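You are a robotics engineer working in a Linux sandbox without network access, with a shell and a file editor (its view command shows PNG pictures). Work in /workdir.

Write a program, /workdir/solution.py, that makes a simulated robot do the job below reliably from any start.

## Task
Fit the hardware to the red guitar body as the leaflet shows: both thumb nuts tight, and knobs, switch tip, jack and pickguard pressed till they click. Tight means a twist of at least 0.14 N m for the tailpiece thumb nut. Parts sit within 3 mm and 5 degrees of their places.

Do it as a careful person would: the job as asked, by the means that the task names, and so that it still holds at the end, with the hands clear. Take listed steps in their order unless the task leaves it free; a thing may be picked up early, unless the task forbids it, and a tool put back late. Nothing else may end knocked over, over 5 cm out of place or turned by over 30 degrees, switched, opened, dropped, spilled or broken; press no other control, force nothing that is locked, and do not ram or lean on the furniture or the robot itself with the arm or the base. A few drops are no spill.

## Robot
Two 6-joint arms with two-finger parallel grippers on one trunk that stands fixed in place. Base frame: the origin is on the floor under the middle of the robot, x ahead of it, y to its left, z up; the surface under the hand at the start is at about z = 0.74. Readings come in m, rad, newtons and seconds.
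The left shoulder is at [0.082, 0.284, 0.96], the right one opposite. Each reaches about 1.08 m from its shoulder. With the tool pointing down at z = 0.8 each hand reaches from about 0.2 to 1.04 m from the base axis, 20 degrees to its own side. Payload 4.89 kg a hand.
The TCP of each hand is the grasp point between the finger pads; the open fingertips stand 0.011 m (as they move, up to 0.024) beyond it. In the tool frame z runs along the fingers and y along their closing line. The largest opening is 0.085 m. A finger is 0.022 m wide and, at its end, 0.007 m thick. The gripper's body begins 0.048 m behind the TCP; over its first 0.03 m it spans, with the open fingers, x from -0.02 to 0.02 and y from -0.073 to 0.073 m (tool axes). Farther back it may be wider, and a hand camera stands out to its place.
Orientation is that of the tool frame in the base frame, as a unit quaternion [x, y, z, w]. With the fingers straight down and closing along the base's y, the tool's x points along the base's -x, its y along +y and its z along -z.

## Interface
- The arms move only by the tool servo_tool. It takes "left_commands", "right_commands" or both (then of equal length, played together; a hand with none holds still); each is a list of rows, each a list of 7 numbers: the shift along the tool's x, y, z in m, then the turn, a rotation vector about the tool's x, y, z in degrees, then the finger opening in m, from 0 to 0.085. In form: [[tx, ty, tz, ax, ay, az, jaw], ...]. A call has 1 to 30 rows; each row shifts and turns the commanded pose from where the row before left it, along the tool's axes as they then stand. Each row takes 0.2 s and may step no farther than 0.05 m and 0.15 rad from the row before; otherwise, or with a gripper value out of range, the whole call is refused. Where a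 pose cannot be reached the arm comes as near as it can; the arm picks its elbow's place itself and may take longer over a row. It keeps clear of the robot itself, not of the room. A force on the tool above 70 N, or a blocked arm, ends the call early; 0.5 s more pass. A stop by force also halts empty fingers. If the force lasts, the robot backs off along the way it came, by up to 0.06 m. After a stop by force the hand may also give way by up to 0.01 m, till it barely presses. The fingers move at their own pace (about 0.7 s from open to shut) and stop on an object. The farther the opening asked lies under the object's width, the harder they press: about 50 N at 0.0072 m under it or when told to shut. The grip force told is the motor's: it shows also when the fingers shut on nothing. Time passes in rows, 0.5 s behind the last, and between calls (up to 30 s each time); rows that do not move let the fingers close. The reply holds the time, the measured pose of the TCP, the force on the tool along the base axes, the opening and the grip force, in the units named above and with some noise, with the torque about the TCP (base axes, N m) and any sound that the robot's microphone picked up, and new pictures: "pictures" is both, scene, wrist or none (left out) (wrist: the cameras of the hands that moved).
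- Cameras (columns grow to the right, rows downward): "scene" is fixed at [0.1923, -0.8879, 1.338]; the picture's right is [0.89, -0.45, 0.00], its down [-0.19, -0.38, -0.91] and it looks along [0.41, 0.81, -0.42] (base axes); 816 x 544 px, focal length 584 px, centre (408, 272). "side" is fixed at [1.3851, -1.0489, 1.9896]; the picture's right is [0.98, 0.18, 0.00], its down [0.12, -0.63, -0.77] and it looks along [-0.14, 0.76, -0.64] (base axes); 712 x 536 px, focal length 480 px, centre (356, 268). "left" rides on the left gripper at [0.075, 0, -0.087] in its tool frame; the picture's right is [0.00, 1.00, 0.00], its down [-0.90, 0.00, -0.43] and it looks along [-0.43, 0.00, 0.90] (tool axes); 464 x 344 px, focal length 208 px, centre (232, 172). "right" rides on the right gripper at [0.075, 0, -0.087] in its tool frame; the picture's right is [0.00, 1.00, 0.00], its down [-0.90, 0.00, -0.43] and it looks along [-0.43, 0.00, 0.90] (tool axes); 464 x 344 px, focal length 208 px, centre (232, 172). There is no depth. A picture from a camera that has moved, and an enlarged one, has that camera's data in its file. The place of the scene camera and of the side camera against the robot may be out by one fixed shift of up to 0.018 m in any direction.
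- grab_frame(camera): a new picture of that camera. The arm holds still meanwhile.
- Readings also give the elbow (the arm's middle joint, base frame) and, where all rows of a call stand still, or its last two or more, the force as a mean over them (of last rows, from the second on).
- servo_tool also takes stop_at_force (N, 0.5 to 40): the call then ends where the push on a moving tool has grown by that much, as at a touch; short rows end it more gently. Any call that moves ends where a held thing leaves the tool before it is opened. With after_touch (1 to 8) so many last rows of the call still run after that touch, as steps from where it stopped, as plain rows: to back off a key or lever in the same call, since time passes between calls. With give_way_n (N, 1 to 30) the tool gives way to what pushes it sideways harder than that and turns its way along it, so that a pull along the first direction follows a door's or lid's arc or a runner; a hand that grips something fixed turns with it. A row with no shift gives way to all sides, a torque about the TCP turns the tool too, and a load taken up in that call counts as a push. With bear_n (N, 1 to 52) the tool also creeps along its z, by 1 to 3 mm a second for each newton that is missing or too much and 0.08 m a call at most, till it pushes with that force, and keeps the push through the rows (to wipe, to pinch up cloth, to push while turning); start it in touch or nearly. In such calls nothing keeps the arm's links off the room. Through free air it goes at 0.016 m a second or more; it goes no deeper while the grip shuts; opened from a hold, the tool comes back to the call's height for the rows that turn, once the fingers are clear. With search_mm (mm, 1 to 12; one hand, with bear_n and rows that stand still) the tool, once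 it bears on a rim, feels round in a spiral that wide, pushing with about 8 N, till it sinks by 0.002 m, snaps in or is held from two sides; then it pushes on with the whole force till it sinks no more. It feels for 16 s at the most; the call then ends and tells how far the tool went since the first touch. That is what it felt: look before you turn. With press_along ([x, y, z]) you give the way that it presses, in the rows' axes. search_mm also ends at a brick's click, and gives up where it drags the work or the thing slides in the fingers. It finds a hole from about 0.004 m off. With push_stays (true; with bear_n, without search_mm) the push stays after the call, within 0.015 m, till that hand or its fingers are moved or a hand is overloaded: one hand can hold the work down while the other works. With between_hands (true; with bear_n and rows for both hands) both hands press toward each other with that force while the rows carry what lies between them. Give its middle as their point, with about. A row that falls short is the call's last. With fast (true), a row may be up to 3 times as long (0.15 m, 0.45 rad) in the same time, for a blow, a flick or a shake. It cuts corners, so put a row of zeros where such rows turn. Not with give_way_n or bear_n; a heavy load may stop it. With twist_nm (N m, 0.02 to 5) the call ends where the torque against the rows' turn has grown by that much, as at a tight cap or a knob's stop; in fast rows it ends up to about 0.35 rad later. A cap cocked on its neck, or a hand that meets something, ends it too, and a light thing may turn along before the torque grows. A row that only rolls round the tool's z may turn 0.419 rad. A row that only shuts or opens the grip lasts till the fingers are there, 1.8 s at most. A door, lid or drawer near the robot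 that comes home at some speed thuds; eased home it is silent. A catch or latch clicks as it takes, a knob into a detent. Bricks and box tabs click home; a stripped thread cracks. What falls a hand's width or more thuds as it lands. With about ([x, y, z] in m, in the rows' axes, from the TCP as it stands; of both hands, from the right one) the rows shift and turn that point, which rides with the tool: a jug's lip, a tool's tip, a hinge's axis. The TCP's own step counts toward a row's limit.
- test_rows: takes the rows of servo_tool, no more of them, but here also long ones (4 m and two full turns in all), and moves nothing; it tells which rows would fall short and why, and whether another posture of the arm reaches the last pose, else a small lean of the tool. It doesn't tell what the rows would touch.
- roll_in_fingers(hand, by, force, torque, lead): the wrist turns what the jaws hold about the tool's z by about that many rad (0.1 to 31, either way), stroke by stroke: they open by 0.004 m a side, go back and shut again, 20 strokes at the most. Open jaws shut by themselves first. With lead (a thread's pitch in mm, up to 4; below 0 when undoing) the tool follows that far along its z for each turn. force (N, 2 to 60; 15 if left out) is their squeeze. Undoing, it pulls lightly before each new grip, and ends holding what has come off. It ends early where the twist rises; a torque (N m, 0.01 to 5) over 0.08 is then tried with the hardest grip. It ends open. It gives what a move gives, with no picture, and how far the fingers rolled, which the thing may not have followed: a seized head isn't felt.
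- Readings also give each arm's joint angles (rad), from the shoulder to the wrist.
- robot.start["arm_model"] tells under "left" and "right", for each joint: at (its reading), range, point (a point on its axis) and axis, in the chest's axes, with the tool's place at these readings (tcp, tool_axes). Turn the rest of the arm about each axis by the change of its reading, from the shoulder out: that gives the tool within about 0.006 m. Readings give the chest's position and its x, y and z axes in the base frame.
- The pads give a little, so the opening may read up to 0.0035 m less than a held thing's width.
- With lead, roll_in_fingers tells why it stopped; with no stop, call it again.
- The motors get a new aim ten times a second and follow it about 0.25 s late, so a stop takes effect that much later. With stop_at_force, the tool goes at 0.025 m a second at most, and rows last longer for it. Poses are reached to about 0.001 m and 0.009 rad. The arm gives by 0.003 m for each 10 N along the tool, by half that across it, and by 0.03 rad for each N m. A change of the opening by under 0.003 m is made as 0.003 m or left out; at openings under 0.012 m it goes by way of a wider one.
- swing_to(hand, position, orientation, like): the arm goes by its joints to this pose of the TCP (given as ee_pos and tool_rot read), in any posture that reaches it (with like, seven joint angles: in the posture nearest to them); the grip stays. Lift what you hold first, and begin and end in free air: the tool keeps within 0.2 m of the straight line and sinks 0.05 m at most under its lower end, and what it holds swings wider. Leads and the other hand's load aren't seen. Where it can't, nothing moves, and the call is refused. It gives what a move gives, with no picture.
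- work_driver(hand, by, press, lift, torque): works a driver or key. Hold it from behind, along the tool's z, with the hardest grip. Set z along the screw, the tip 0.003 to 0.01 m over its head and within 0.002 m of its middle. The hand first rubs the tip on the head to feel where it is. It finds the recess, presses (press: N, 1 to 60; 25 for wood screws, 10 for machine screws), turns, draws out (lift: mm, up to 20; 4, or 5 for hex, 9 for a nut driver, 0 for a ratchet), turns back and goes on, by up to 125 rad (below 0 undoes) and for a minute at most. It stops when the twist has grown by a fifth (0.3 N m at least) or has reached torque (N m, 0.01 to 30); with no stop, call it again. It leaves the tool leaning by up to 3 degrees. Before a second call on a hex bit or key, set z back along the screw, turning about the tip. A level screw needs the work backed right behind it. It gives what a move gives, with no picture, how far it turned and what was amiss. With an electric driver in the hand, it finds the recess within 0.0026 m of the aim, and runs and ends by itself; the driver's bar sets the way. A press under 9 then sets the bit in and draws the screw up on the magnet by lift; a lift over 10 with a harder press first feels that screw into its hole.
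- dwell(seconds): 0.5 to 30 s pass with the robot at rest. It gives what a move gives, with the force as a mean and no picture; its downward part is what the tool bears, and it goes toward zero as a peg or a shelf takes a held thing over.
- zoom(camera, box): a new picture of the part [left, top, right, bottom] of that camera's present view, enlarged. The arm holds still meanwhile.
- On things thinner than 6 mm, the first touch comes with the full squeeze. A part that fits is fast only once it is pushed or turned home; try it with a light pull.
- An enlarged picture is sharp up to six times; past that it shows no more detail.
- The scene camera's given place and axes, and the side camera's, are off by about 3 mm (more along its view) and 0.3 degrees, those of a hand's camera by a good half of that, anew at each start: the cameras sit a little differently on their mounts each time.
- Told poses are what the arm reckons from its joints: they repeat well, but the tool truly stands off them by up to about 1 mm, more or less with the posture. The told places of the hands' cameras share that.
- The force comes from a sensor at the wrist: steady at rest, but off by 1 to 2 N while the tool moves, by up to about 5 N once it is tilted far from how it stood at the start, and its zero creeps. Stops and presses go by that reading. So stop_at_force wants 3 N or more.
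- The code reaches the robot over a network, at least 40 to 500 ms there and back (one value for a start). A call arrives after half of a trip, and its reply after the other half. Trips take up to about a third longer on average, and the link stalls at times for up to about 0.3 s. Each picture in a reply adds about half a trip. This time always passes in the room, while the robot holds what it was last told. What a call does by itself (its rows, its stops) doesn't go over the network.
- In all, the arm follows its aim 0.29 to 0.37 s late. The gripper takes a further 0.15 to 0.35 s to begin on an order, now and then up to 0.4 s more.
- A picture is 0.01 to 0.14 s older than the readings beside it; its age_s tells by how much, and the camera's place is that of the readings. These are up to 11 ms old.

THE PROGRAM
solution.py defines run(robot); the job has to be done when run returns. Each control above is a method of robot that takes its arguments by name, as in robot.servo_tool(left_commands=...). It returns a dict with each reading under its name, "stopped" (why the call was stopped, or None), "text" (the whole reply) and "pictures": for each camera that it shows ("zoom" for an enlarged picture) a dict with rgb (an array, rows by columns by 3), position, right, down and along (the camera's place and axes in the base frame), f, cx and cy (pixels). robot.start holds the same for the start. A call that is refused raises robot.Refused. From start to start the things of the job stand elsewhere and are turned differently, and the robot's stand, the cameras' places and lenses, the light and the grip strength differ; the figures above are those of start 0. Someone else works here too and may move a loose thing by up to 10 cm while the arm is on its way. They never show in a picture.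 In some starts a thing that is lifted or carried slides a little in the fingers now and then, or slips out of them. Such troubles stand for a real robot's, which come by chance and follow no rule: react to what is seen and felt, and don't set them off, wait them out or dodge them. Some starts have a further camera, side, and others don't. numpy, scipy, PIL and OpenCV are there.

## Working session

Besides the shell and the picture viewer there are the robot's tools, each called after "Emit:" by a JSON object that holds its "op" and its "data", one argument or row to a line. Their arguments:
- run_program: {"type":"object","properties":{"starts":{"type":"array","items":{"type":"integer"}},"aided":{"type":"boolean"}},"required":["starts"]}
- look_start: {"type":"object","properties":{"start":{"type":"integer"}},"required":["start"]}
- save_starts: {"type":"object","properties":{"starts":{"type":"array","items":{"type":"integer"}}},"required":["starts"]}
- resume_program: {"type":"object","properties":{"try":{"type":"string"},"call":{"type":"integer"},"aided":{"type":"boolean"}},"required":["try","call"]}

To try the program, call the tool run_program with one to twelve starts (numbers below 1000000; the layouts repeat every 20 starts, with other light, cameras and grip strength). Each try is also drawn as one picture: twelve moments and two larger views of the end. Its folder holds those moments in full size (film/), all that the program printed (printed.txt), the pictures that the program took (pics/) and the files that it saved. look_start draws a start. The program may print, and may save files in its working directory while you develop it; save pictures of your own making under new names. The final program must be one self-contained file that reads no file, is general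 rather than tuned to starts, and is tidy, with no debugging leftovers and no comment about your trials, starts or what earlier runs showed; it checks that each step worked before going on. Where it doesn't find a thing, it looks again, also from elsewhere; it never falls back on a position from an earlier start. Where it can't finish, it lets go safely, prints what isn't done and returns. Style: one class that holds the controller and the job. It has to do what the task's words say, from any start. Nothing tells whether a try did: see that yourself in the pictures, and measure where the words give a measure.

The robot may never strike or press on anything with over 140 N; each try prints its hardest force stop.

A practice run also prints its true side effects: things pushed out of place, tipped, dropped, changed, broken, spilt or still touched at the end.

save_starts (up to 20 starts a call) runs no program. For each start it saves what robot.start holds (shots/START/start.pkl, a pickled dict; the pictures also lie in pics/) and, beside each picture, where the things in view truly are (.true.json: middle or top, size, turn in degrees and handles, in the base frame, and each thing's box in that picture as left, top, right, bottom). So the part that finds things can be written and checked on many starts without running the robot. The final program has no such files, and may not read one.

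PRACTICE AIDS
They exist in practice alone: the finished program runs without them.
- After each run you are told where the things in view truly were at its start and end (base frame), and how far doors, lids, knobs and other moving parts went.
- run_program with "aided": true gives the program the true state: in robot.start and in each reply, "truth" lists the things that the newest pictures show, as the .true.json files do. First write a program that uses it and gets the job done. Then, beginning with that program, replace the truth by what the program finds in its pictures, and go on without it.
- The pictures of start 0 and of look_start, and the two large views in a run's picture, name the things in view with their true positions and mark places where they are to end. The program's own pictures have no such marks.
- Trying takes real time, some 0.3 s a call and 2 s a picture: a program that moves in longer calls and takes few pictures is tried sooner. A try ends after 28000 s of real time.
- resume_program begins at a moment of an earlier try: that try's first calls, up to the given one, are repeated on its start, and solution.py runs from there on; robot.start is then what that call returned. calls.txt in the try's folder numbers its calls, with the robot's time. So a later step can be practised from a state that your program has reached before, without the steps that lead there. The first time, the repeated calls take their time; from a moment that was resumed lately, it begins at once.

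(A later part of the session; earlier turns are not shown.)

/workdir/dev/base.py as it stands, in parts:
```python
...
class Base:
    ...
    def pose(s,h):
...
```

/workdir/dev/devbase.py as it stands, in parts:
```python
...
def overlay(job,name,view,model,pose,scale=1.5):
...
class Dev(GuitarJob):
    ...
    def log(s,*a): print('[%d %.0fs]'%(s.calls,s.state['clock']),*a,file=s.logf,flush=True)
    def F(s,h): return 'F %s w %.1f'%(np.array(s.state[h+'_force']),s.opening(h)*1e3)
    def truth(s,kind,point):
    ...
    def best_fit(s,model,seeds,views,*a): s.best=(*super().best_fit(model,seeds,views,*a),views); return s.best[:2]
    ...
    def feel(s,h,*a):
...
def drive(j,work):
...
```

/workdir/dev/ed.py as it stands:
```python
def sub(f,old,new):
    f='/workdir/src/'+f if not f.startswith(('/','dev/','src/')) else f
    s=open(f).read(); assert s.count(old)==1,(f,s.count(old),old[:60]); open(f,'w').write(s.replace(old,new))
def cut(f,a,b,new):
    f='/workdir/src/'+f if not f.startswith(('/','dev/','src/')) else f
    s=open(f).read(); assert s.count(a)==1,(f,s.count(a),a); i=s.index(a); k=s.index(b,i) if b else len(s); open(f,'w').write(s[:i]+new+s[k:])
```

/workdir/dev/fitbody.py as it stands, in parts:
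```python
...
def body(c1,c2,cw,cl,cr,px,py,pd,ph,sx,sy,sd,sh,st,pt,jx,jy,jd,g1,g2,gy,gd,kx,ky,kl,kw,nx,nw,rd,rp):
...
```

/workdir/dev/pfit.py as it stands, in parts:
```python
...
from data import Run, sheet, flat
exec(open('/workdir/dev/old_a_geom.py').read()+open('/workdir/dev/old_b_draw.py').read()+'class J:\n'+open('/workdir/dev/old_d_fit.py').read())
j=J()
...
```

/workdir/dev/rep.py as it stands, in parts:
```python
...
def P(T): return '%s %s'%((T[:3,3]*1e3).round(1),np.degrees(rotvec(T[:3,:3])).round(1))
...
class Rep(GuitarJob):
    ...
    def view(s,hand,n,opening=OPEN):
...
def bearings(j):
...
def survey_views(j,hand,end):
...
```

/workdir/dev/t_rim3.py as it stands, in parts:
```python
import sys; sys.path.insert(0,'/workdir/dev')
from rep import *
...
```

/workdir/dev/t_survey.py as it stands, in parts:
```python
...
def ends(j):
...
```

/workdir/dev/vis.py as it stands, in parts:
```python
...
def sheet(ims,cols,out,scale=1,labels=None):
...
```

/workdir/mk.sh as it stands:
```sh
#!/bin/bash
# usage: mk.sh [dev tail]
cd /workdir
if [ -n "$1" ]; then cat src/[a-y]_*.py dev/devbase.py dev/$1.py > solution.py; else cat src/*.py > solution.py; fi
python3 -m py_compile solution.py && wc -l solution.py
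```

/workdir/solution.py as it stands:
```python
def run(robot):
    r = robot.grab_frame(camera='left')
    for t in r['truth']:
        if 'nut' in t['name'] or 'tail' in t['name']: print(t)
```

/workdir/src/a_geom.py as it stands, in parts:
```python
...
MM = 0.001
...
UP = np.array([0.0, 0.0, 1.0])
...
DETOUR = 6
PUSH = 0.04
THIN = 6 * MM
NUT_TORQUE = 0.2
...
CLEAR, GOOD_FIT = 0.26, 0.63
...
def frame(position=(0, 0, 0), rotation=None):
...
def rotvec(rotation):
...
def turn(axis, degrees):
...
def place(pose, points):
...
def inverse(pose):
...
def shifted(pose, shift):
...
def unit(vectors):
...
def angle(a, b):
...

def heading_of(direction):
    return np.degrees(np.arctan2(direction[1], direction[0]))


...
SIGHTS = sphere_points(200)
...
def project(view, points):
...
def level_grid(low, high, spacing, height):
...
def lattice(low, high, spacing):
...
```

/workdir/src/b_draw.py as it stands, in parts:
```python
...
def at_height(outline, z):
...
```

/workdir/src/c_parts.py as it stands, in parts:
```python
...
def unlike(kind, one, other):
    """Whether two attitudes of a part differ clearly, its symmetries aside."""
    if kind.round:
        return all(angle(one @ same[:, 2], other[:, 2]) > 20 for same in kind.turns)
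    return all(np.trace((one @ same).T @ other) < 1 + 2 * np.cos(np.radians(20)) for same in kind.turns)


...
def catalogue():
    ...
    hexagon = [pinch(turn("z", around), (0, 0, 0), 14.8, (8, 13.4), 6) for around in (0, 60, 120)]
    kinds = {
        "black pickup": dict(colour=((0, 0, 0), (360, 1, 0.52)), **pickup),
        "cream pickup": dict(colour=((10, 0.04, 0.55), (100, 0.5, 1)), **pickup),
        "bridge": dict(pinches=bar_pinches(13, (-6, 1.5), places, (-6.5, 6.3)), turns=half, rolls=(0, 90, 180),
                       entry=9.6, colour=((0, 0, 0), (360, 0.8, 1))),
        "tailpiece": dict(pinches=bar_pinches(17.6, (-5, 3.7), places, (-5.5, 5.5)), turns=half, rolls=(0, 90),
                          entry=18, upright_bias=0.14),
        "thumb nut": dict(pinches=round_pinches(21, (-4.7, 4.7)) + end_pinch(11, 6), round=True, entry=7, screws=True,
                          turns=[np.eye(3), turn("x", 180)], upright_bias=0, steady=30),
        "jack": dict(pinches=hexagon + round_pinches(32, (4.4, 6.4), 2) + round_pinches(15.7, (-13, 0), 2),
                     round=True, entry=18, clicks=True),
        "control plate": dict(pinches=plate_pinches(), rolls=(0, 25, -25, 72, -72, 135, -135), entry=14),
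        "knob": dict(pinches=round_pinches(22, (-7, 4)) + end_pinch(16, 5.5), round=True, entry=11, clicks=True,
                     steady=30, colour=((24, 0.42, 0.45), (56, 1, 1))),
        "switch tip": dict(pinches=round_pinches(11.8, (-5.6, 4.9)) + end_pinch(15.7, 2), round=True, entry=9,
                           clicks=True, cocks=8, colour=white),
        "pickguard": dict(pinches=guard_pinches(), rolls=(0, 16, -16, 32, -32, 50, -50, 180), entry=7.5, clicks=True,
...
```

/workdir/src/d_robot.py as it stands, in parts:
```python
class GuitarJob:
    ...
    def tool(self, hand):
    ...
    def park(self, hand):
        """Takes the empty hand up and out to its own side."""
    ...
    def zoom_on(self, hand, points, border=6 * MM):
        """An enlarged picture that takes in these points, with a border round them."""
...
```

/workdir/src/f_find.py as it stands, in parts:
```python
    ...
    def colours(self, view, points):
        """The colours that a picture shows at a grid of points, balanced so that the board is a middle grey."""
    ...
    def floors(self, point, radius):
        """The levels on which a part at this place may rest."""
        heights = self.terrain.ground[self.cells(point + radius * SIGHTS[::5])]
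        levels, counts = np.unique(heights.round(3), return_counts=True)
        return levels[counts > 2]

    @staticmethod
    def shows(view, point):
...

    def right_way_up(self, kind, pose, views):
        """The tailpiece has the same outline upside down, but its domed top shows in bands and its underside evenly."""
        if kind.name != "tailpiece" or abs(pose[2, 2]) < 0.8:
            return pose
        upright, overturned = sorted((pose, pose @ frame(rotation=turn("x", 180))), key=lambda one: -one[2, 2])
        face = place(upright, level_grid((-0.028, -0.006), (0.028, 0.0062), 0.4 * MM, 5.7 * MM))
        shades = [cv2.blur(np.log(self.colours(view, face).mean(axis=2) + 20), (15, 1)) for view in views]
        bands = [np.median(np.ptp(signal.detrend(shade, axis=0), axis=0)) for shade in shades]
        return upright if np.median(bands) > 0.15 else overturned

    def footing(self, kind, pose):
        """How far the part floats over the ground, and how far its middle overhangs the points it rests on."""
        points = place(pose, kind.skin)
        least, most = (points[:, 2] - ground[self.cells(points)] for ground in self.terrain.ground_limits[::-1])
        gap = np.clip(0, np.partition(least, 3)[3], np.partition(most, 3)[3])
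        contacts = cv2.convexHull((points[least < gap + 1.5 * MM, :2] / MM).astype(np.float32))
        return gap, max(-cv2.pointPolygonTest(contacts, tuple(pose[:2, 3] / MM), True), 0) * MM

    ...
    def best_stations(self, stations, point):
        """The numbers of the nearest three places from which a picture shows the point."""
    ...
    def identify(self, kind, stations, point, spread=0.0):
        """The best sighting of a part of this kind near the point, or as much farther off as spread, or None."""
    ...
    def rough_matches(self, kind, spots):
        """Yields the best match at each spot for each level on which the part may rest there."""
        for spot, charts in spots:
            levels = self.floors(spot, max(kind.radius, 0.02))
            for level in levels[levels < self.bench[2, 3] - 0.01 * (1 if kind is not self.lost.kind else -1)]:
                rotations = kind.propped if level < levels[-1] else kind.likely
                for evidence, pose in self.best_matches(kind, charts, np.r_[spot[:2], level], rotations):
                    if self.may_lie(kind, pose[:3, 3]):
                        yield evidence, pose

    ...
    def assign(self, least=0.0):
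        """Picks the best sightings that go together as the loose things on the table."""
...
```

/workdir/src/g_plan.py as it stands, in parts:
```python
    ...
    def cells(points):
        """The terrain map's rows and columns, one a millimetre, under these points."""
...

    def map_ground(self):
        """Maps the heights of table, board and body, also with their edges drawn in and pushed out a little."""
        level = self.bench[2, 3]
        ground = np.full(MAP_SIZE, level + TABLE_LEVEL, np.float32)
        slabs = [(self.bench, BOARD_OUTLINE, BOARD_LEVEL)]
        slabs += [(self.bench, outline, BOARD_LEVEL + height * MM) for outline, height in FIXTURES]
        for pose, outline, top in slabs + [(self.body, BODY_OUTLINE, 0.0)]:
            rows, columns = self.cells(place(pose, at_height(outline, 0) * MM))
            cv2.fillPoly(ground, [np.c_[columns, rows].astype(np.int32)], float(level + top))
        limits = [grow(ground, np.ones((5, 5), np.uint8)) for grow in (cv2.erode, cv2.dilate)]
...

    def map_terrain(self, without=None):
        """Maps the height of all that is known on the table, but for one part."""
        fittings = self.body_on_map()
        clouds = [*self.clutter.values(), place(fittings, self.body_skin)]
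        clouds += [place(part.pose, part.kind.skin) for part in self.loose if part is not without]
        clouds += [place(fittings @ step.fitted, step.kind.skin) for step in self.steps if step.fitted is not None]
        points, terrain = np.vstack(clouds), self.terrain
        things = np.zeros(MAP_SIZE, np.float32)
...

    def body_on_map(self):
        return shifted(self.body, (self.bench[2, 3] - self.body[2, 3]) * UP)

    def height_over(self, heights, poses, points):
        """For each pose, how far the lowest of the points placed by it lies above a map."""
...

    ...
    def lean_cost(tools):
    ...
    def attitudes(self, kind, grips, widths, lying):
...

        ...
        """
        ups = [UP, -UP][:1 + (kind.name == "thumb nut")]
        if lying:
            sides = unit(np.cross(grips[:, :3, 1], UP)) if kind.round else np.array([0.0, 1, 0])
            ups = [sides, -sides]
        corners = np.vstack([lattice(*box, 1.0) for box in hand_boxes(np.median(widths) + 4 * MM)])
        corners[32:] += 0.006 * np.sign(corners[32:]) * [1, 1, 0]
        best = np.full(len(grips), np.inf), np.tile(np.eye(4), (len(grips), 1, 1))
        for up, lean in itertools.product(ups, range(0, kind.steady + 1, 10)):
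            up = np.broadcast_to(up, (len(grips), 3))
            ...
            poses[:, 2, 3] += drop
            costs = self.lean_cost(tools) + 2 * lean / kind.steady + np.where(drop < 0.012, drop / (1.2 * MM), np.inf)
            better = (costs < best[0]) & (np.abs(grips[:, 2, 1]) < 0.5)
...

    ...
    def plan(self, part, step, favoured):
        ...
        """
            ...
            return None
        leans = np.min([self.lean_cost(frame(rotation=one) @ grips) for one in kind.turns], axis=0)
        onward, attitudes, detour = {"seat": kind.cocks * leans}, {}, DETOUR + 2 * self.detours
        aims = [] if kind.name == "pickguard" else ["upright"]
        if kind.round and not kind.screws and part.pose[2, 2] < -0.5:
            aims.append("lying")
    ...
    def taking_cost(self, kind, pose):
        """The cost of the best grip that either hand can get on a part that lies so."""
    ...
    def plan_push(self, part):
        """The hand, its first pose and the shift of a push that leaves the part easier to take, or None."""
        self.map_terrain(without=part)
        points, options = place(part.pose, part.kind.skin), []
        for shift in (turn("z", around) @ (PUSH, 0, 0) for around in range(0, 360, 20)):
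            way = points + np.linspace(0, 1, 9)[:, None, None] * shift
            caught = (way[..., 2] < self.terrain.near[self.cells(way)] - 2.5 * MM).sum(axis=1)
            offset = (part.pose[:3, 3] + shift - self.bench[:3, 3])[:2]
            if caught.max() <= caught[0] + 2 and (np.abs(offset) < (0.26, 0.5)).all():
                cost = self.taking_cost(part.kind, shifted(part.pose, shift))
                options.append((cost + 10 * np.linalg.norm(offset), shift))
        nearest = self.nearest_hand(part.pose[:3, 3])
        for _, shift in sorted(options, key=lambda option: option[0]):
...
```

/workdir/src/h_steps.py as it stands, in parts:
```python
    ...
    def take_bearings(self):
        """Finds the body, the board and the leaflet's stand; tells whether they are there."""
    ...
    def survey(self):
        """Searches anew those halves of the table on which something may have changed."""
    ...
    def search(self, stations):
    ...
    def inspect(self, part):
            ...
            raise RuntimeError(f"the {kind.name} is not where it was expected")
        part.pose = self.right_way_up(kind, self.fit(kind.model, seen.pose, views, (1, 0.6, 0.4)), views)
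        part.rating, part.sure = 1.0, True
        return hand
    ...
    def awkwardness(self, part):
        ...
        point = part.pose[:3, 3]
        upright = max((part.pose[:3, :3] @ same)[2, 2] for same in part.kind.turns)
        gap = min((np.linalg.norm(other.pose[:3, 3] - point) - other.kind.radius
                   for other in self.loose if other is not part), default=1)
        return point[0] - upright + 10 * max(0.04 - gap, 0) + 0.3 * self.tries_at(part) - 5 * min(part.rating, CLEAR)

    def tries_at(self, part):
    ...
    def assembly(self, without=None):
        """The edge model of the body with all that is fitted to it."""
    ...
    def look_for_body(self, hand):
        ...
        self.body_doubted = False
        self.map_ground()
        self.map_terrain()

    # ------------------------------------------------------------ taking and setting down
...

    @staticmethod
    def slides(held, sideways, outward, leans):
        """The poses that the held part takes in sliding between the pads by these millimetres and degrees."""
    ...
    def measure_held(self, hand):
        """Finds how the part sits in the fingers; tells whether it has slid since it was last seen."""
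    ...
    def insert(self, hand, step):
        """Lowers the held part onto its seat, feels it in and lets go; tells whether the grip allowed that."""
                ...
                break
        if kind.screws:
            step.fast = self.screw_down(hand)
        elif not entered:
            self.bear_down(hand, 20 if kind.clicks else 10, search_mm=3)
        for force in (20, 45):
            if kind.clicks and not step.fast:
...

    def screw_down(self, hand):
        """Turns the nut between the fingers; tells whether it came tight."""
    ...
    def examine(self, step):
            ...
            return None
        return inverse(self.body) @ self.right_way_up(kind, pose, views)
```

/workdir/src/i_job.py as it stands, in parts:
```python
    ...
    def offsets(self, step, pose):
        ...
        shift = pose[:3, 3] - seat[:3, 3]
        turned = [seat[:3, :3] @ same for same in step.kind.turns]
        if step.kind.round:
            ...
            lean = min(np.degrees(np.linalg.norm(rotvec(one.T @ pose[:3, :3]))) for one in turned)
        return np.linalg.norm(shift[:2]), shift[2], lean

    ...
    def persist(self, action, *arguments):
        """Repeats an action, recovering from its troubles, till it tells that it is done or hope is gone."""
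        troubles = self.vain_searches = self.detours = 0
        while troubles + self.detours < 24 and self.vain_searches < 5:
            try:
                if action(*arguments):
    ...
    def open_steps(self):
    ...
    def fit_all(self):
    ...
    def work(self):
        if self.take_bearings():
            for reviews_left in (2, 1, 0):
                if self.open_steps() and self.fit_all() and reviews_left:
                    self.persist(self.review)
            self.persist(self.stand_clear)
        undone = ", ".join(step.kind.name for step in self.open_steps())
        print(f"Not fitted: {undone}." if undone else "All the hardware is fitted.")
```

```bash
cd /workdir && cp -r src dev/src_v1 && cat > /tmp/e1.py <<'EOF'
import sys; sys.path.insert(0,'/workdir/dev')
from ed import *
# nuts have a top and a bottom
sub('c_parts.py','''entry=7, screws=True,
                          turns=[np.eye(3), turn("x", 180)], upright_bias=0, steady=30),''','''entry=7, screws=True,
                          steady=30),''')
sub('a_geom.py','''def heading_of(''','''def flipped(pose):
    return pose @ frame(rotation=turn("x", 180))


def heading_of(''')
cut('f_find.py','    def right_way_up(','    def footing(','''    def shade(self, view, points):
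        return np.log(self.colours(view, points).mean(axis=2) + 20)

    def banding(self, pose, view):
        """How strongly the tailpiece's upper face shows in bands, as its domed top does and its underside doesn't."""
        face = place(pose, level_grid((-0.028, -0.006), (0.028, 0.0062), 0.4 * MM, 5.7 * MM))
        return np.median(np.ptp(signal.detrend(cv2.blur(self.shade(view, face), (15, 1)), axis=0), axis=0))

    def scalloping(self, pose, view):
        """How much a nut's stripes change toward the rim at its +z, as they do where the flutes run out at its top."""
        around = np.radians(heading_of(place(inverse(pose), view.pose[:3, 3])) + np.arange(-50, 51))
        ring = 10.6 * np.c_[np.cos(around), np.sin(around)]
        shade = self.shade(view, place(pose, np.array([at_height(ring, z) for z in np.arange(2, 6, 0.15)]) * MM))
        stripes = shade - cv2.blur(shade, (15, 1))
        plain = unit(stripes[:5].mean(axis=0))
        return np.log((stripes - np.outer(stripes @ plain, plain)).std(axis=1).max() + 1e-6)

    def right_way_up(self, kind, pose, views, expected):
        """Tells top from bottom for the parts whose outline is the same both ways.

        A nut that lies flat shows no difference, and is taken to have its top on the expected side.
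        """
        poses = (pose, flipped(pose))
        if kind.name == "tailpiece" and abs(pose[2, 2]) > 0.8:
            overturned, upright = sorted(poses, key=lambda one: one[2, 2])
            return upright if np.median([self.banding(upright, view) for view in views]) > 0.15 else overturned
        if kind.screws and abs(pose[2, 2]) < 0.5:
            return max(poses, key=lambda one: sum(self.scalloping(one, view) for view in views))
        return max(poses, key=lambda one: one[:3, 2] @ expected) if kind.screws else pose

''')
sub('h_steps.py','''        part.pose = self.right_way_up(kind, self.fit(kind.model, seen.pose, views, (1, 0.6, 0.4)), views)
''','''        top = -UP if part.sure and part.pose[2, 2] < -0.5 else UP
        part.pose = self.right_way_up(kind, self.fit(kind.model, seen.pose, views, (1, 0.6, 0.4)), views, top)
''')
sub('h_steps.py','self.right_way_up(kind, pose, views)','self.right_way_up(kind, pose, views, UP)')
sub('g_plan.py','''        ups = [UP, -UP][:1 + (kind.name == "thumb nut")]
        if lying:
            sides = unit(np.cross(grips[:, :3, 1], UP)) if kind.round else np.array([0.0, 1, 0])
            ups = [sides, -sides]
''','''        ups, steady = [UP], kind.steady
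        if lying:
            sides = unit(np.cross(grips[:, :3, 1], UP))
            ups, steady = [sides, -sides], 10
''')
sub('g_plan.py','range(0, kind.steady + 1, 10)','range(0, steady + 1, 10)')
sub('g_plan.py','2 * lean / kind.steady +','2 * lean / steady +')
sub('g_plan.py','if kind.round and not kind.screws and part.pose','if kind.round and part.pose')
sub('g_plan.py','''        leans = np.min([self.lean_cost(frame(rotation=one) @ grips) for one in kind.turns], axis=0)
        onward, attitudes, detour = {"seat": kind.cocks * leans}, {}, DETOUR + 2 * self.detours
''','''        onward, attitudes, detour = {"seat": kind.cocks * self.lean_cost(grips)}, {}, DETOUR + 2 * self.detours
''')
sub('h_steps.py','''        upright = max((part.pose[:3, :3] @ same)[2, 2] for same in part.kind.turns)
        gap =''','''        gap =''')
sub('h_steps.py','''        return point[0] - upright + 10 * max(0.04 - gap, 0) + 0.3 * self.tries_at(part) - 5 * min(part.rating, CLEAR)
''','''        return (point[0] - part.pose[2, 2] + 10 * max(0.04 - gap, 0) + 0.3 * self.tries_at(part)
                - 5 * min(part.rating, CLEAR))
''')
sub('c_parts.py','''        return all(angle(one @ same[:, 2], other[:, 2]) > 20 for same in kind.turns)
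''','''        return angle(one[:, 2], other[:, 2]) > 20
''')
cut('i_job.py','        turned = [seat','        return np.linalg.norm(shift[:2])','''        leans = [np.degrees(np.linalg.norm(rotvec((seat[:3, :3] @ same).T @ pose[:3, :3]))) for same in step.kind.turns]
        lean = angle(pose[:3, 2], seat[:3, 2]) if step.kind.round else min(leans)
''')
sub('h_steps.py','''        if kind.screws:
            step.fast = self.screw_down(hand)
        elif not entered:''','''        if kind.screws:
            if self.found_no_thread(hand, goal):
                return False
            step.fast = self.screw_down(hand)
        elif not entered:''')
sub('h_steps.py','''    def screw_down(self, hand):''','''    def found_no_thread(self, hand, goal):
        """A nut that slides right down its stud is upside down; tells whether it did so and was lifted off again."""
        if self.tool(hand)[2, 3] > goal[2, 3] + 2 * MM or self.feel(hand, shifted(goal, 0.025 * UP), 12, 2 * MM):
            return False
        if not self.measure_held(hand):
            self.held[hand].pose = flipped(self.held[hand].pose)
        return True

    def screw_down(self, hand):''')
# pushes
sub('g_plan.py','''            offset = (part.pose[:3, 3] + shift - self.bench[:3, 3])[:2]
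            if caught.max() <= caught[0] + 2 and (np.abs(offset) < (0.26, 0.5)).all():
                cost = self.taking_cost(part.kind, shifted(part.pose, shift))
                options.append((cost + 10 * np.linalg.norm(offset), shift))
''','''            start, end = place(inverse(self.bench), part.pose[:3, 3] + [0 * shift, shift])[:, :2]
            if caught.max() <= caught[0] + 2 and (np.abs(end) < np.maximum(np.abs(start), PUSH_FIELD)).all():
                cost = self.taking_cost(part.kind, shifted(part.pose, shift))
                options.append((cost + 10 * np.linalg.norm(end), shift))
''')
sub('g_plan.py','''        """The hand, its first pose and the shift of a push that leaves the part easier to take, or None."""''',
'''        """The hand, its first pose and the shift of a push that leaves the part easier to take, or None.

        A part far from the board's middle is never pushed farther out, where the table ends.
        """''')
sub('a_geom.py','PUSH = 0.04\n','PUSH, PUSH_FIELD = 0.04, (0.48, 0.14)\n')
sub('i_job.py','''        troubles = self.vain_searches = self.detours = 0
        while troubles + self.detours < 24 and self.vain_searches < 5:''','''        troubles = self.vain_searches = self.detours = 0
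        self.tried_grips.clear()
        while troubles + self.detours < 40 and self.vain_searches < 6:''')
sub('i_job.py','''            for reviews_left in (2, 1, 0):
                if self.open_steps() and self.fit_all() and reviews_left:
                    self.persist(self.review)
''','''            for reviews_left in (2, 1, 0):
                if not (self.open_steps() and self.fit_all() and reviews_left):
                    break
                self.persist(self.review)
''')
# parts that have fallen on fitted ones
sub('f_find.py','''        """The levels on which a part at this place may rest."""
        heights = self.terrain.ground[self.cells(point + radius * SIGHTS[::5])]
        levels, counts = np.unique(heights.round(3), return_counts=True)
        return levels[counts > 2]
''','''        """The levels on which a part at this place may rest: those of the ground, and the tops of fitted parts."""
        heights = self.terrain.ground[self.cells(point + radius * SIGHTS[::5])]
        levels, counts = np.unique(heights.round(3), return_counts=True)
        tops = [skin[:, 2].max() for skin in self.fitted_skins()
                if np.linalg.norm((skin - point)[:, :2], axis=1).min() < 0.015]
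        return np.unique(np.r_[levels[counts > 2], np.round(tops, 3)])
''')
sub('f_find.py','''            for level in levels[levels < self.bench[2, 3] - 0.01 * (1 if kind is not self.lost.kind else -1)]:''',
'''            for level in levels if kind is self.lost.kind else levels[levels < self.bench[2, 3] - 0.01]:''')
sub('g_plan.py','''        fittings = self.body_on_map()
        clouds = [*self.clutter.values(), place(fittings, self.body_skin)]
        clouds += [place(part.pose, part.kind.skin) for part in self.loose if part is not without]
        clouds += [place(fittings @ step.fitted, step.kind.skin) for step in self.steps if step.fitted is not None]
''','''        clouds = [*self.clutter.values(), place(self.body_on_map(), self.body_skin), *self.fitted_skins()]
        clouds += [place(part.pose, part.kind.skin) for part in self.loose if part is not without]
''')
sub('g_plan.py','''    def height_over(self''','''    def fitted_skins(self):
        return [place(self.body_on_map() @ step.fitted, step.kind.skin)
                for step in self.steps if step.fitted is not None]

    def height_over(self''')
EOF
python3 /tmp/e1.py && ./mk.sh && awk 'length>120' solution.py; grep -n "turns" src/*.py | cut -c1-170; grep -c zoom runs/030_start400/calls.txt; cat runs/030_start400/printed.txt | head -40
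```

```text
2402 solution.py
src/c_parts.py:196:    return all(np.trace((one @ same).T @ other) < 1 + 2 * np.cos(np.radians(20)) for same in kind.turns)
src/c_parts.py:205:    traits = {"turns": [np.eye(3)], "round": False, "corners": corners, **traits}
src/c_parts.py:213:    colour bounds hue, saturation and value; turns are a part's symmetries; rolls
src/c_parts.py:221:    pickup = dict(pinches=bar_pinches(34.3, (-10, 11.5), (0, 12, -12, 22, -22), (-12.25, 13)), turns=half,
src/c_parts.py:227:        "bridge": dict(pinches=bar_pinches(13, (-6, 1.5), places, (-6.5, 6.3)), turns=half, rolls=(0, 90, 180),
src/c_parts.py:229:        "tailpiece": dict(pinches=bar_pinches(17.6, (-5, 3.7), places, (-5.5, 5.5)), turns=half, rolls=(0, 90),
src/c_parts.py:256:            kind.likely = bar_attitudes(kind.rolls, (0,), 4, 360 // len(kind.turns))
src/c_parts.py:257:            kind.possible = bar_attitudes(range(0, 360, 15), (0, 11, -11, 22, -22), 3, 360 // len(kind.turns))
src/c_parts.py:260:            leaning = bar_attitudes((0, 16, -16), (0, 11, -11, 20, -20), 4, 360 // len(kind.turns))
src/d_robot.py:175:        """Poses along the straight way to the goal, in which the tool turns as the joints would turn it."""
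src/e_fit.py:65:        shifts (mm) and three turns (degrees) about those axes.
src/e_fit.py:86:        """Refines each of the seeds and returns the best result: the share of its edges confirmed, and its pose."""
src/f_find.py:197:        """Fits each seed to the pictures and returns the best sighting."""
src/f_find.py:344:        """Finds the leaflet's stand behind the board and returns points all over it, or None."""
src/g_plan.py:134:        turns = np.array([frame(rotation=one @ other) for one in spins for other in kind.turns])
src/g_plan.py:135:        tools = self.body_on_map() @ self.seat_of(step) @ turns @ grip
src/g_plan.py:149:                return SimpleNamespace(cost=costs[k], turn=turns[index[k]], short=short[k])
src/g_plan.py:271:        A part that isn't the step's is only set aside. Returns None if the part can't be taken where it lies.
src/h_steps.py:116:        """Measures a loose part from close by and returns the hand that looked."""
src/h_steps.py:417:        """Holds the part just over its seat; returns its seated pose, or None if this grip can't seat it."""
src/h_steps.py:480:        """Brings the fingertips to just above a point and returns the tool's pose for them to be there."""
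src/h_steps.py:530:        """Looks at a seat and returns the pose of the part on it, in the body's axes, or None."""
src/i_job.py:8:        leans = [np.degrees(np.linalg.norm(rotvec((seat[:3, :3] @ same).T @ pose[:3, :3]))) for same in step.kind.turns]
1071
Trying again: the thumb nut does not sit right.
Trying again: the thumb nut does not sit right.
Trying again: the thumb nut does not sit right.
Trying again: the thumb nut does not sit right.
Trying again: the thumb nut does not sit right.
Trying again: the thumb nut slipped out of the fingers.
Trying again: the thumb nut is not where it was expected.
Trying again: no thumb nut is in sight.
Trying again: no thumb nut is in sight.
Trying again: the thumb nut is not on its seat.
Trying again: the thumb nut is not where it was expected.
Trying again: the thumb nut is not where it was expected.
Trying again: the thumb nut is not where it was expected.
Trying again: no thumb nut is in sight.
Trying again: the thumb nut is not where it was expected.
Trying again: the thumb nut is not where it was expected.
Trying again: the thumb nut is not where it was expected.
Trying again: no thumb nut is in sight.
Trying again: the thumb nut is not on its seat.
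Trying again: the thumb nut is not where it was expected.
Trying again: the thumb nut is not where it was expected.
Trying again: the thumb nut is not where it was expected.
Trying again: the thumb nut is not where it was expected.
Trying again: the thumb nut is not where it was expected.
Trying again: no thumb nut is in sight.
Trying again: no thumb nut is in sight.
Trying again: the thumb nut is not on its seat.
Trying again: the thumb nut is not where it was expected.
Trying again: no thumb nut is in sight.
Trying again: no thumb nut is in sight.
Trying again: the thumb nut is not on its seat.
Trying again: the thumb nut is not where it was expected.
Trying again: the thumb nut is not where it was expected.
Trying again: no thumb nut is in sight.
Trying again: the thumb nut is not where it was expected.
Trying again: the thumb nut is not where it was expected.
Trying again: the thumb nut is not where it was expected.
Trying again: the thumb nut is not where it was expected.
Trying again: the thumb nut is not where it was expected.
Trying again: no thumb nut is in sight.
```

```bash
cd /workdir && cat > /tmp/e2.py <<'EOF'
import sys; sys.path.insert(0,'/workdir/dev')
from ed import *
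sub('c_parts.py','''entry=7, screws=True,
                          steady=30),''','''entry=7, screws=True,
                          upright_bias=0, steady=30),''')
sub('c_parts.py','''    """Whether two attitudes of a part differ clearly, its symmetries aside."""
    if kind.round:
        return angle(one[:, 2], other[:, 2]) > 20
''','''    """Whether a part's outline differs clearly between two attitudes."""
    if kind.round:
        return 20 < angle(one[:, 2], other[:, 2]) < (160 if kind.screws else 181)
''')
EOF
python3 /tmp/e2.py; python3 - <<'EOF'
L=[l.split() for l in open('/workdir/runs/030_start400/calls.txt') if l[0].isdigit()]
s=''.join({'zoom':'z','servo_tool':'s','roll_in_fingers':'R'}.get(l[-1],'?') for l in L)
import re
for m in re.finditer(r'(s+z{6}){4}',s): print(L[m.start()][0],L[m.end()-1][0],L[m.end()-1][1])
print([ (L[m.start()][0],L[m.end()-1][0]) for m in re.finditer('R+',s)])
EOF
```

```text
9 37 37.7
38 66 51.9
922 961 6226.3
969 997 6265.7
998 1026 6280.0
1037 1064 6335.1
1065 1093 6349.1
1114 1142 6426.9
1143 1171 6441.4
1202 1229 6523.4
1230 1258 6537.9
1291 1319 6628.5
1320 1348 6642.8
1359 1386 6698.2
1387 1415 6712.7
1424 1453 6772.4
1454 1482 6786.4
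1493 1520 6841.9
1521 1549 6856.2
1563 1590 6914.8
1591 1619 6929.3
1651 1678 7005.2
1679 1707 7019.3
1754 1781 7113.5
1782 1810 7127.8
1818 1845 7180.1
1846 1874 7194.2
1891 1918 7255.8
1919 1947 7269.9
[('287', '290'), ('367', '371'), ('389', '393'), ('411', '415'), ('433', '437'), ('483', '487'), ('505', '509'), ('527', '531'), ('549', '553'), ('599', '603'), ('621', '625'), ('643', '647'), ('665', '669'), ('715', '719'), ('737', '741'), ('759', '763'), ('781', '785'), ('831', '835'), ('853', '857'), ('875', '879'), ('897', '901')]
```

```bash
cd /workdir && cat > dev/t_drop.py <<'EOF'
import sys; sys.path.insert(0,'/workdir/dev')
from rep import *
j=Rep('030_start400'); bearings(j)
for s in j.steps[:5]: s.fitted=s.seat
j.lost=SimpleNamespace(kind=j.kinds['thumb nut'],point=np.array([0.711,0.099,0.83]))
for ends in ({'left':961},{'left':997,'right':1026},{'left':1064,'right':1093}):
    t=time.time(); j.sightings=[]; j.assign()
    st={h:survey_views(j,h,e) for h,e in ends.items()}
    print({h:st[h][0][0].pose[:3,3]*1e3 for h in st})
    j.search(st)
    print('%.0fs'%(time.time()-t),'; '.join('%s %s t%.0f %.2f/%.2f'%(p.kind.name,(p.pose[:3,3]*1e3).round(),angle(p.pose[:3,2],UP),p.share,p.rating) for p in j.sightings if p.kind.name=='thumb nut'))
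    print('   loose',[(p.kind.name,(p.pose[:3,3]*1e3).round()) for p in j.loose if p.kind.name=='thumb nut'])
    print('floors',j.floors(np.array([0.711,0.099,0]),0.012))
EOF
OMP_NUM_THREADS=1 python3 dev/t_drop.py; python3 /tmp/sh.py 030_start400 3 0.75 z912 z914 z916 z918 z920 z921
```

```text
{'left': array([ 537.6,  212. , 1105.1])}
99s thumb nut [702.  49. 800.] t60 0.50/0.14; thumb nut [698.  93. 799.] t54 0.51/0.17; thumb nut [703.  49. 800.] t60 0.51/0.15
   loose []
floors [0.8 0.8]
{'left': array([ 539.4,  161. , 1107.2]), 'right': array([ 541.5, -171. , 1109.5])}
73s thumb nut [699.  93. 799.] t116 0.49/0.14; thumb nut [ 546. -395.  752.] t107 0.43/0.06; thumb nut [697.  94. 800.] t113 0.45/0.12; thumb nut [730.  92. 798.] t116 0.53/0.25
   loose []
floors [0.8 0.8]
{'left': array([ 570.3,  214.2, 1106.4]), 'right': array([ 541.6, -219.6, 1108.1])}
72s thumb nut [1002. -234.  752.] t70 0.58/0.11; thumb nut [641.  70. 799.] t99 0.43/0.07; thumb nut [756.  91. 798.] t118 0.48/0.18; thumb nut [714.  92. 799.] t51 0.49/0.14; thumb nut [ 613. -344.  779.] t84 0.42/0.05; thumb nut [765.  49. 800.] t116 0.48/0.14
   loose [('thumb nut', array([1002., -234.,  752.]))]
floors [0.8 0.8]
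```

View /workdir/view/a.png

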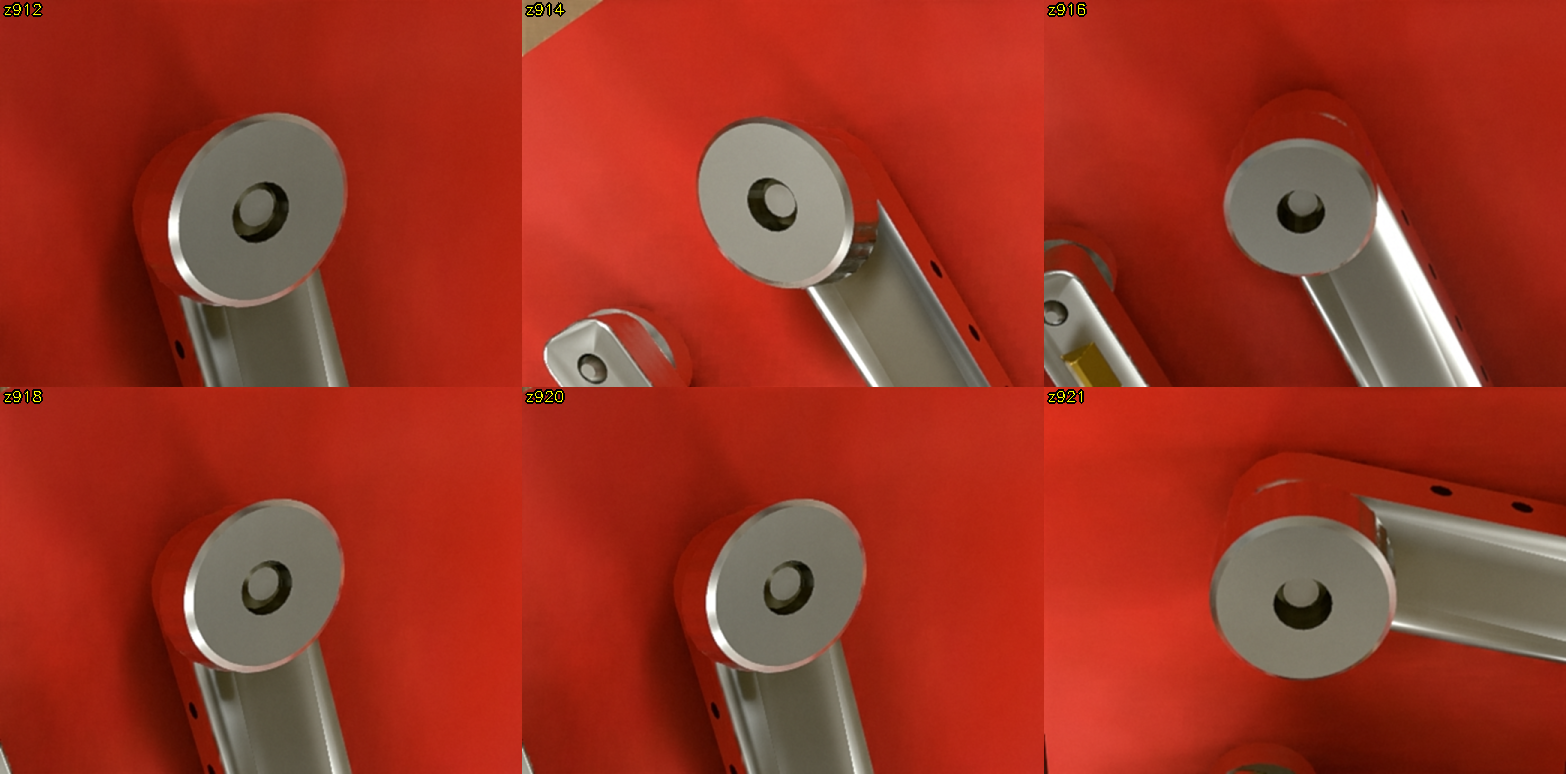

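```bash
cd /workdir && cat > dev/t_drop2.py <<'EOF'
import sys; sys.path.insert(0,'/workdir/dev')
from rep import *
np.set_printoptions(precision=3)
j=Rep('030_start400'); bearings(j)
for s in j.steps[:5]: s.fitted=s.seat
j.map_terrain()
pt=np.array([0.711,0.099,0.811]); kind=j.kinds['thumb nut']
j.lost=SimpleNamespace(kind=kind,point=np.array([0.711,0.099,0.83]))
st=survey_views(j,'left',997)+survey_views(j,'right',1026); ims=[]
print(j.floors(pt,0.012), [j.body@s.seat for s in j.steps[3:4]])
one=j.identify(kind,st,pt); print(one and (P(one.pose),one.share,one.rating))
for k in j.best_stations(st,pt):
    for v in st[k]:
        if j.shows(v,pt):
            u=project(v,pt).astype(int); im=np.pad(v.rgb,((100,100),(100,100),(0,0)))[u[1]:u[1]+200,u[0]:u[0]+200]
            ims.append(cv2.resize(im,(500,500),interpolation=cv2.INTER_CUBIC))
sheet(ims,3,'/workdir/view/a.png',1.0,['']*len(ims))
EOF
OMP_NUM_THREADS=1 python3 dev/t_drop2.py
```

```text
[0.788 0.803] [array([[ 1.   ,  0.   , -0.001,  0.735],
       [-0.   ,  1.   , -0.004,  0.089],
       [ 0.001,  0.004,  1.   ,  0.796],
       [ 0.   ,  0.   ,  0.   ,  1.   ]])]
('[698.   93.2 799.8] [61.5 -0.1  1.6]', np.float64(0.5015722919141842), np.float64(0.1510150181177399))
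```

View /workdir/view/a.png

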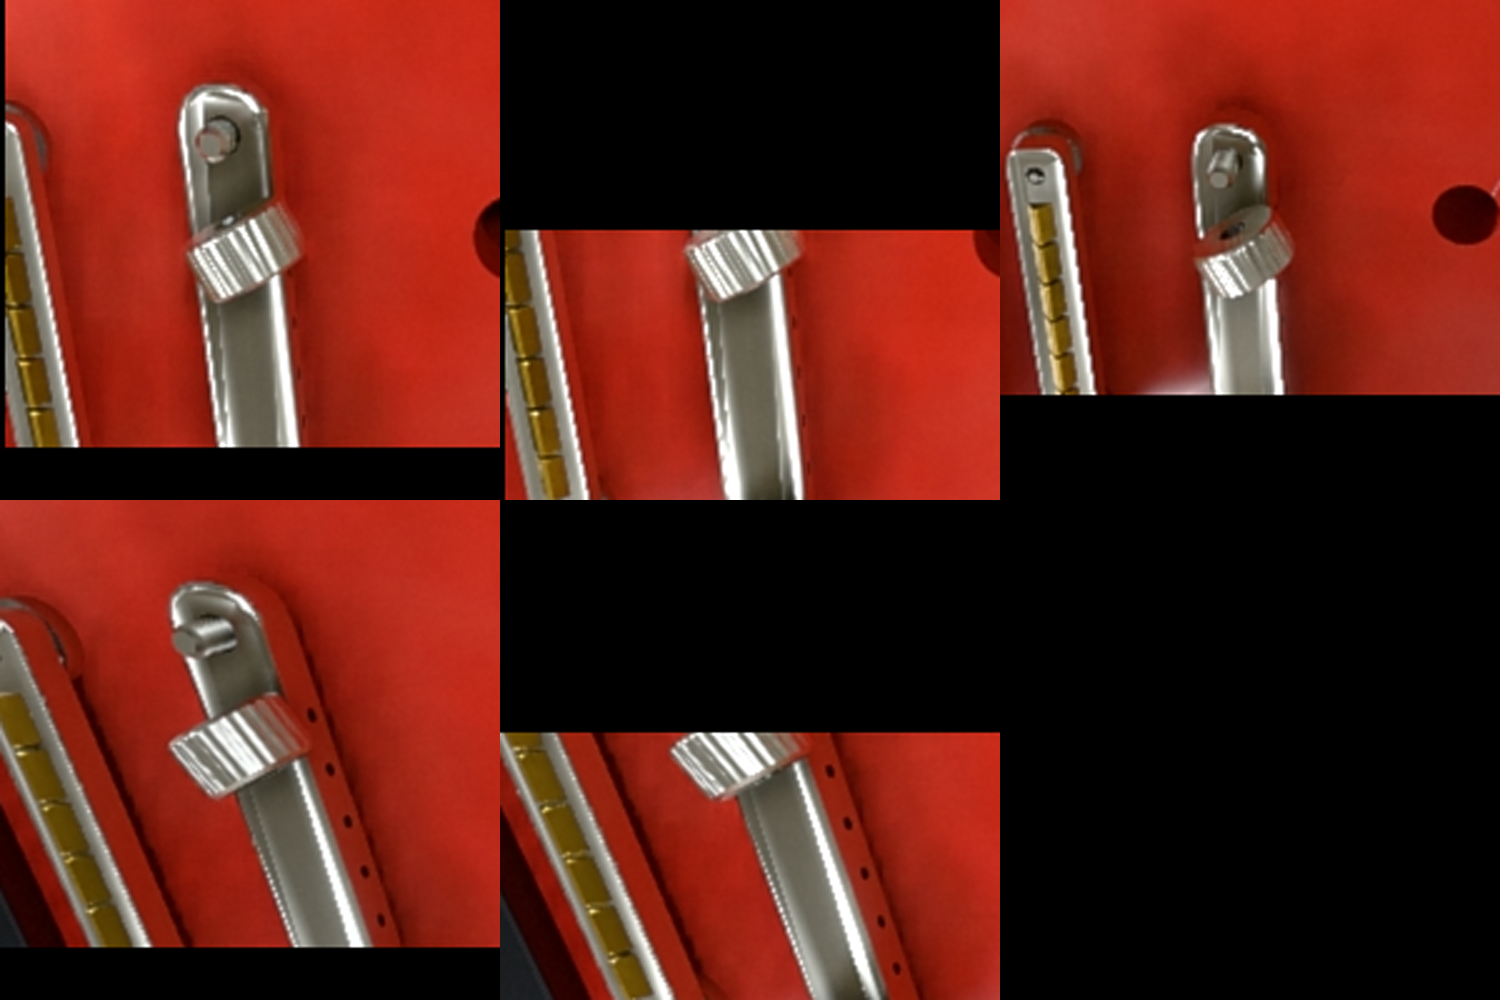

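```bash
cd /workdir && cat > dev/t_drop.py <<'EOF'
import sys; sys.path.insert(0,'/workdir/dev')
from rep import *
j=Rep('030_start400'); bearings(j)
for s in j.steps[:5]: s.fitted=s.seat
kind=j.kinds['thumb nut']; pt=np.array([0.711,0.099,0.811])
j.lost=SimpleNamespace(kind=kind,point=np.array([0.711,0.099,0.83]))
st=survey_views(j,'left',997); views=[v for v in st[0]+st[1] if j.shows(v,j.body[:3,3]) or j.shows(v,pt)]
print(P(j.body))
seeds=[frame(j.body[:3,3]+d,turn('z',a)@j.body[:3,:3]) for d in lattice((-0.03,-0.01,0),(0.0,0.01,0),0.01) for a in (-8,0,8)]
sh,b=j.best_fit(j.assembly(),seeds,views,(8,5,3,2,1.2,0.8),(10,10,1,0.04,0.04,5)); print(sh,P(b)); j.body=b; j.map_ground(); j.map_terrain()
pickle.dump(b,open('/tmp/body400.pkl','wb'))
for ends in ({'left':961},{'left':997,'right':1026},{'left':1064,'right':1093}):
    t=time.time(); j.sightings=[]; j.assign()
    st={h:survey_views(j,h,e) for h,e in ends.items()}
    one=j.identify(kind,sum(st.values(),[]),pt); print('direct',one and (P(one.pose),one.share,one.rating))
    j.search(st)
    print('%.0fs'%(time.time()-t),'; '.join('%s %s t%.0f %.2f/%.2f'%(p.kind.name,(p.pose[:3,3]*1e3).round(),angle(p.pose[:3,2],UP),p.share,p.rating) for p in j.sightings if p.kind.name=='thumb nut'))
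    print('   loose',[(p.kind.name,(p.pose[:3,3]*1e3).round()) for p in j.loose if p.kind.name=='thumb nut'])
EOF
OMP_NUM_THREADS=1 python3 dev/t_drop.py
```

```text
[735.4   0.7 786.9] [  0.2   0.1 -90. ]
0.6533658290004875 [732.8   5.2 787.3] [  0.1   0.1 -90.6]
direct ('[697.2  94.5 800.1] [60.1 -0.3 -0.3]', np.float64(0.5556786770694213), np.float64(0.17702257108351097))
104s thumb nut [702.  49. 800.] t60 0.50/0.14; thumb nut [698.  93. 799.] t54 0.51/0.17; thumb nut [703.  49. 800.] t60 0.51/0.15
   loose []
direct ('[698.   93.2 799.8] [61.5 -0.1  1.6]', np.float64(0.5015722919141842), np.float64(0.1510150181177399))
72s thumb nut [699.  93. 799.] t116 0.49/0.14; thumb nut [ 546. -395.  752.] t107 0.43/0.06; thumb nut [697.  94. 800.] t113 0.45/0.12; thumb nut [730.  92. 798.] t116 0.53/0.25
   loose []
direct ('[710.3  98.2 811.6] [ 39.3 -79.9  -2.1]', np.float64(0.6446736803467393), np.float64(0.1381842973966614))
69s thumb nut [1002. -234.  752.] t70 0.58/0.11; thumb nut [641.  70. 799.] t99 0.43/0.07; thumb nut [756.  91. 798.] t118 0.48/0.18; thumb nut [714.  92. 799.] t51 0.49/0.14; thumb nut [ 613. -344.  779.] t84 0.42/0.05; thumb nut [765.  49. 800.] t116 0.48/0.14
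   loose [('thumb nut', array([1002., -234.,  752.]))]
```

```bash
cd /workdir && cat > /tmp/e3.py <<'EOF'
import sys; sys.path.insert(0,'/workdir/dev')
from ed import *
cut('f_find.py','''        """The levels on which a part at this place may rest: those''','''    @staticmethod
    def shows''','''        """The levels on which a part at this place may rest."""
        heights = self.terrain.ground[self.cells(point + radius * SIGHTS[::5])]
        levels, counts = np.unique(heights.round(3), return_counts=True)
        return levels[counts > 2]

''')
cut('g_plan.py','    def map_ground(self):','    def body_on_map(self):','''    def height_map(self, clouds):
        """The highest point of the clouds at and next to each cell of the map."""
        heights = np.zeros(MAP_SIZE, np.float32)
        for points in clouds:
            np.maximum.at(heights, self.cells(points), points[:, 2].astype(np.float32))
        return cv2.dilate(heights, np.ones((3, 3), np.uint8))

    def map_ground(self):
        """Maps what parts may lie on: table, board, body and fitted parts, also with their edges moved a little."""
        level = self.bench[2, 3]
        ground = np.full(MAP_SIZE, level + TABLE_LEVEL, np.float32)
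        slabs = [(self.bench, BOARD_OUTLINE, BOARD_LEVEL)]
        slabs += [(self.bench, outline, BOARD_LEVEL + height * MM) for outline, height in FIXTURES]
        for pose, outline, top in slabs + [(self.body, BODY_OUTLINE, 0.0)]:
            rows, columns = self.cells(place(pose, at_height(outline, 0) * MM))
            cv2.fillPoly(ground, [np.c_[columns, rows].astype(np.int32)], float(level + top))
        ground = np.maximum(ground, self.height_map(self.fitted_skins()))
        limits = [grow(ground, np.ones((5, 5), np.uint8)) for grow in (cv2.erode, cv2.dilate)]
        self.terrain = SimpleNamespace(ground=ground, ground_limits=limits)
        self.map_terrain()

    def map_terrain(self, without=None):
        """Maps the height of all that is known on the table, but for one part."""
        terrain = self.terrain
        clouds = [*self.clutter.values(), place(self.body_on_map(), self.body_skin), *self.fitted_skins()]
        clouds += [place(part.pose, part.kind.skin) for part in self.loose if part is not without]
        terrain.things = self.height_map(clouds)
        terrain.near = np.maximum(terrain.things, cv2.dilate(terrain.ground, np.ones((3, 3), np.uint8)))
        terrain.wide, terrain.far = (cv2.dilate(terrain.near, np.ones((size, size), np.uint8)) for size in (5, 17))

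''')
sub('h_steps.py','''        self.map_ground()
        self.map_terrain()
''','''        self.map_ground()
''')
sub('i_job.py','''        self.tried_grips.clear()
''','''        self.tried_grips.clear()
        self.map_ground()
''')
EOF
python3 /tmp/e3.py; sed -i 's/j.body=b; j.map_ground(); j.map_terrain()/j.body=b; j.map_ground(); print(j.floors(pt,0.012)*1e3)/' dev/t_drop.py; OMP_NUM_THREADS=1 python3 dev/t_drop.py
```

```text
[735.4   0.7 786.9] [  0.2   0.1 -90. ]
0.6533658290004875 [732.8   5.2 787.3] [  0.1   0.1 -90.6]
[788. 802. 803.]
direct ('[710.4  97.7 810.5] [ 39.2 -81.   -0.3]', np.float64(0.6416453787078112), np.float64(0.3088793759751232))
96s thumb nut [700.  58. 816.] t63 0.53/0.16; thumb nut [710.  98. 811.] t90 0.64/0.31
   loose [('thumb nut', array([710.,  98., 811.]))]
direct ('[710.   98.1 811.4] [ 38.7 -81.3   0.2]', np.float64(0.6173601197163782), np.float64(0.2373980105340773))
69s thumb nut [710.  98. 811.] t90 0.61/0.23; thumb nut [ 546. -395.  752.] t107 0.43/0.06; thumb nut [694.  97. 812.] t89 0.43/0.11; thumb nut [730.  92. 798.] t116 0.53/0.10
   loose [('thumb nut', array([710.,  98., 811.]))]
direct ('[710.3  98.2 811.6] [ 39.3 -79.9  -2.1]', np.float64(0.643403790850115), np.float64(0.2871225330867555))
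61s thumb nut [1002. -234.  752.] t70 0.58/0.11; thumb nut [641.  70. 799.] t99 0.43/0.07; thumb nut [750. 101. 815.] t109 0.45/0.17; thumb nut [704. 101. 814.] t51 0.45/0.11; thumb nut [ 613. -344.  779.] t84 0.42/0.05
   loose [('thumb nut', array([1002., -234.,  752.]))]
```

```bash
cd /workdir && cat > dev/x5.py <<'EOF'
class T(Dev):
    watch=None; fool=True
    def grasp(s,h,kind,pose,plan):
        s.watch=(kind,pose) if kind.name=='pickguard' else None
        try: super().grasp(h,kind,pose,plan)
        finally: s.watch=None
    def set_jaw(s,h,o):
        if s.watch and o==0:
            k,p=s.watch; v=s.zoom_on(h,place(p,k.corners),15*MM); overlay(s,'open',v,k.model,p); s.log('   before shut',s.F(h),'tool',P(s.tool(h)),'part',P(p),s.truth(k,p[:3,3]))
            super().set_jaw(h,o); v=s.zoom_on(h,place(p,k.corners),15*MM); overlay(s,'shut',v,k.model,None); s.log('   after shut',s.F(h),s.truth(k,p[:3,3]))
        else: super().set_jaw(h,o)
    def right_way_up(s,kind,pose,views,top):
        r=super().right_way_up(kind,pose,views,top)
        if kind.screws and abs(pose[2,2])<0.5:
            s.log('  scallop',np.array([s.scalloping(r,v)-s.scalloping(flipped(r),v) for v in views])*10,'FOOLED' if s.fool else '')
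            if s.fool: s.fool=False; return flipped(r)
        return r
def run(robot):
    j=T(robot)
    def work():
        j.take_bearings(); j.survey()
        j.persist(j.advance,j.steps[12])
        if any(p.kind.screws and abs(p.pose[2,2])<0.5 for p in j.loose):
            for k in (3,4,5): j.persist(j.advance,j.steps[k])
        for h in HANDS: j.park(h)
    drive(j,work)
EOF
./mk.sh x5
```

```text
2570 solution.py
```

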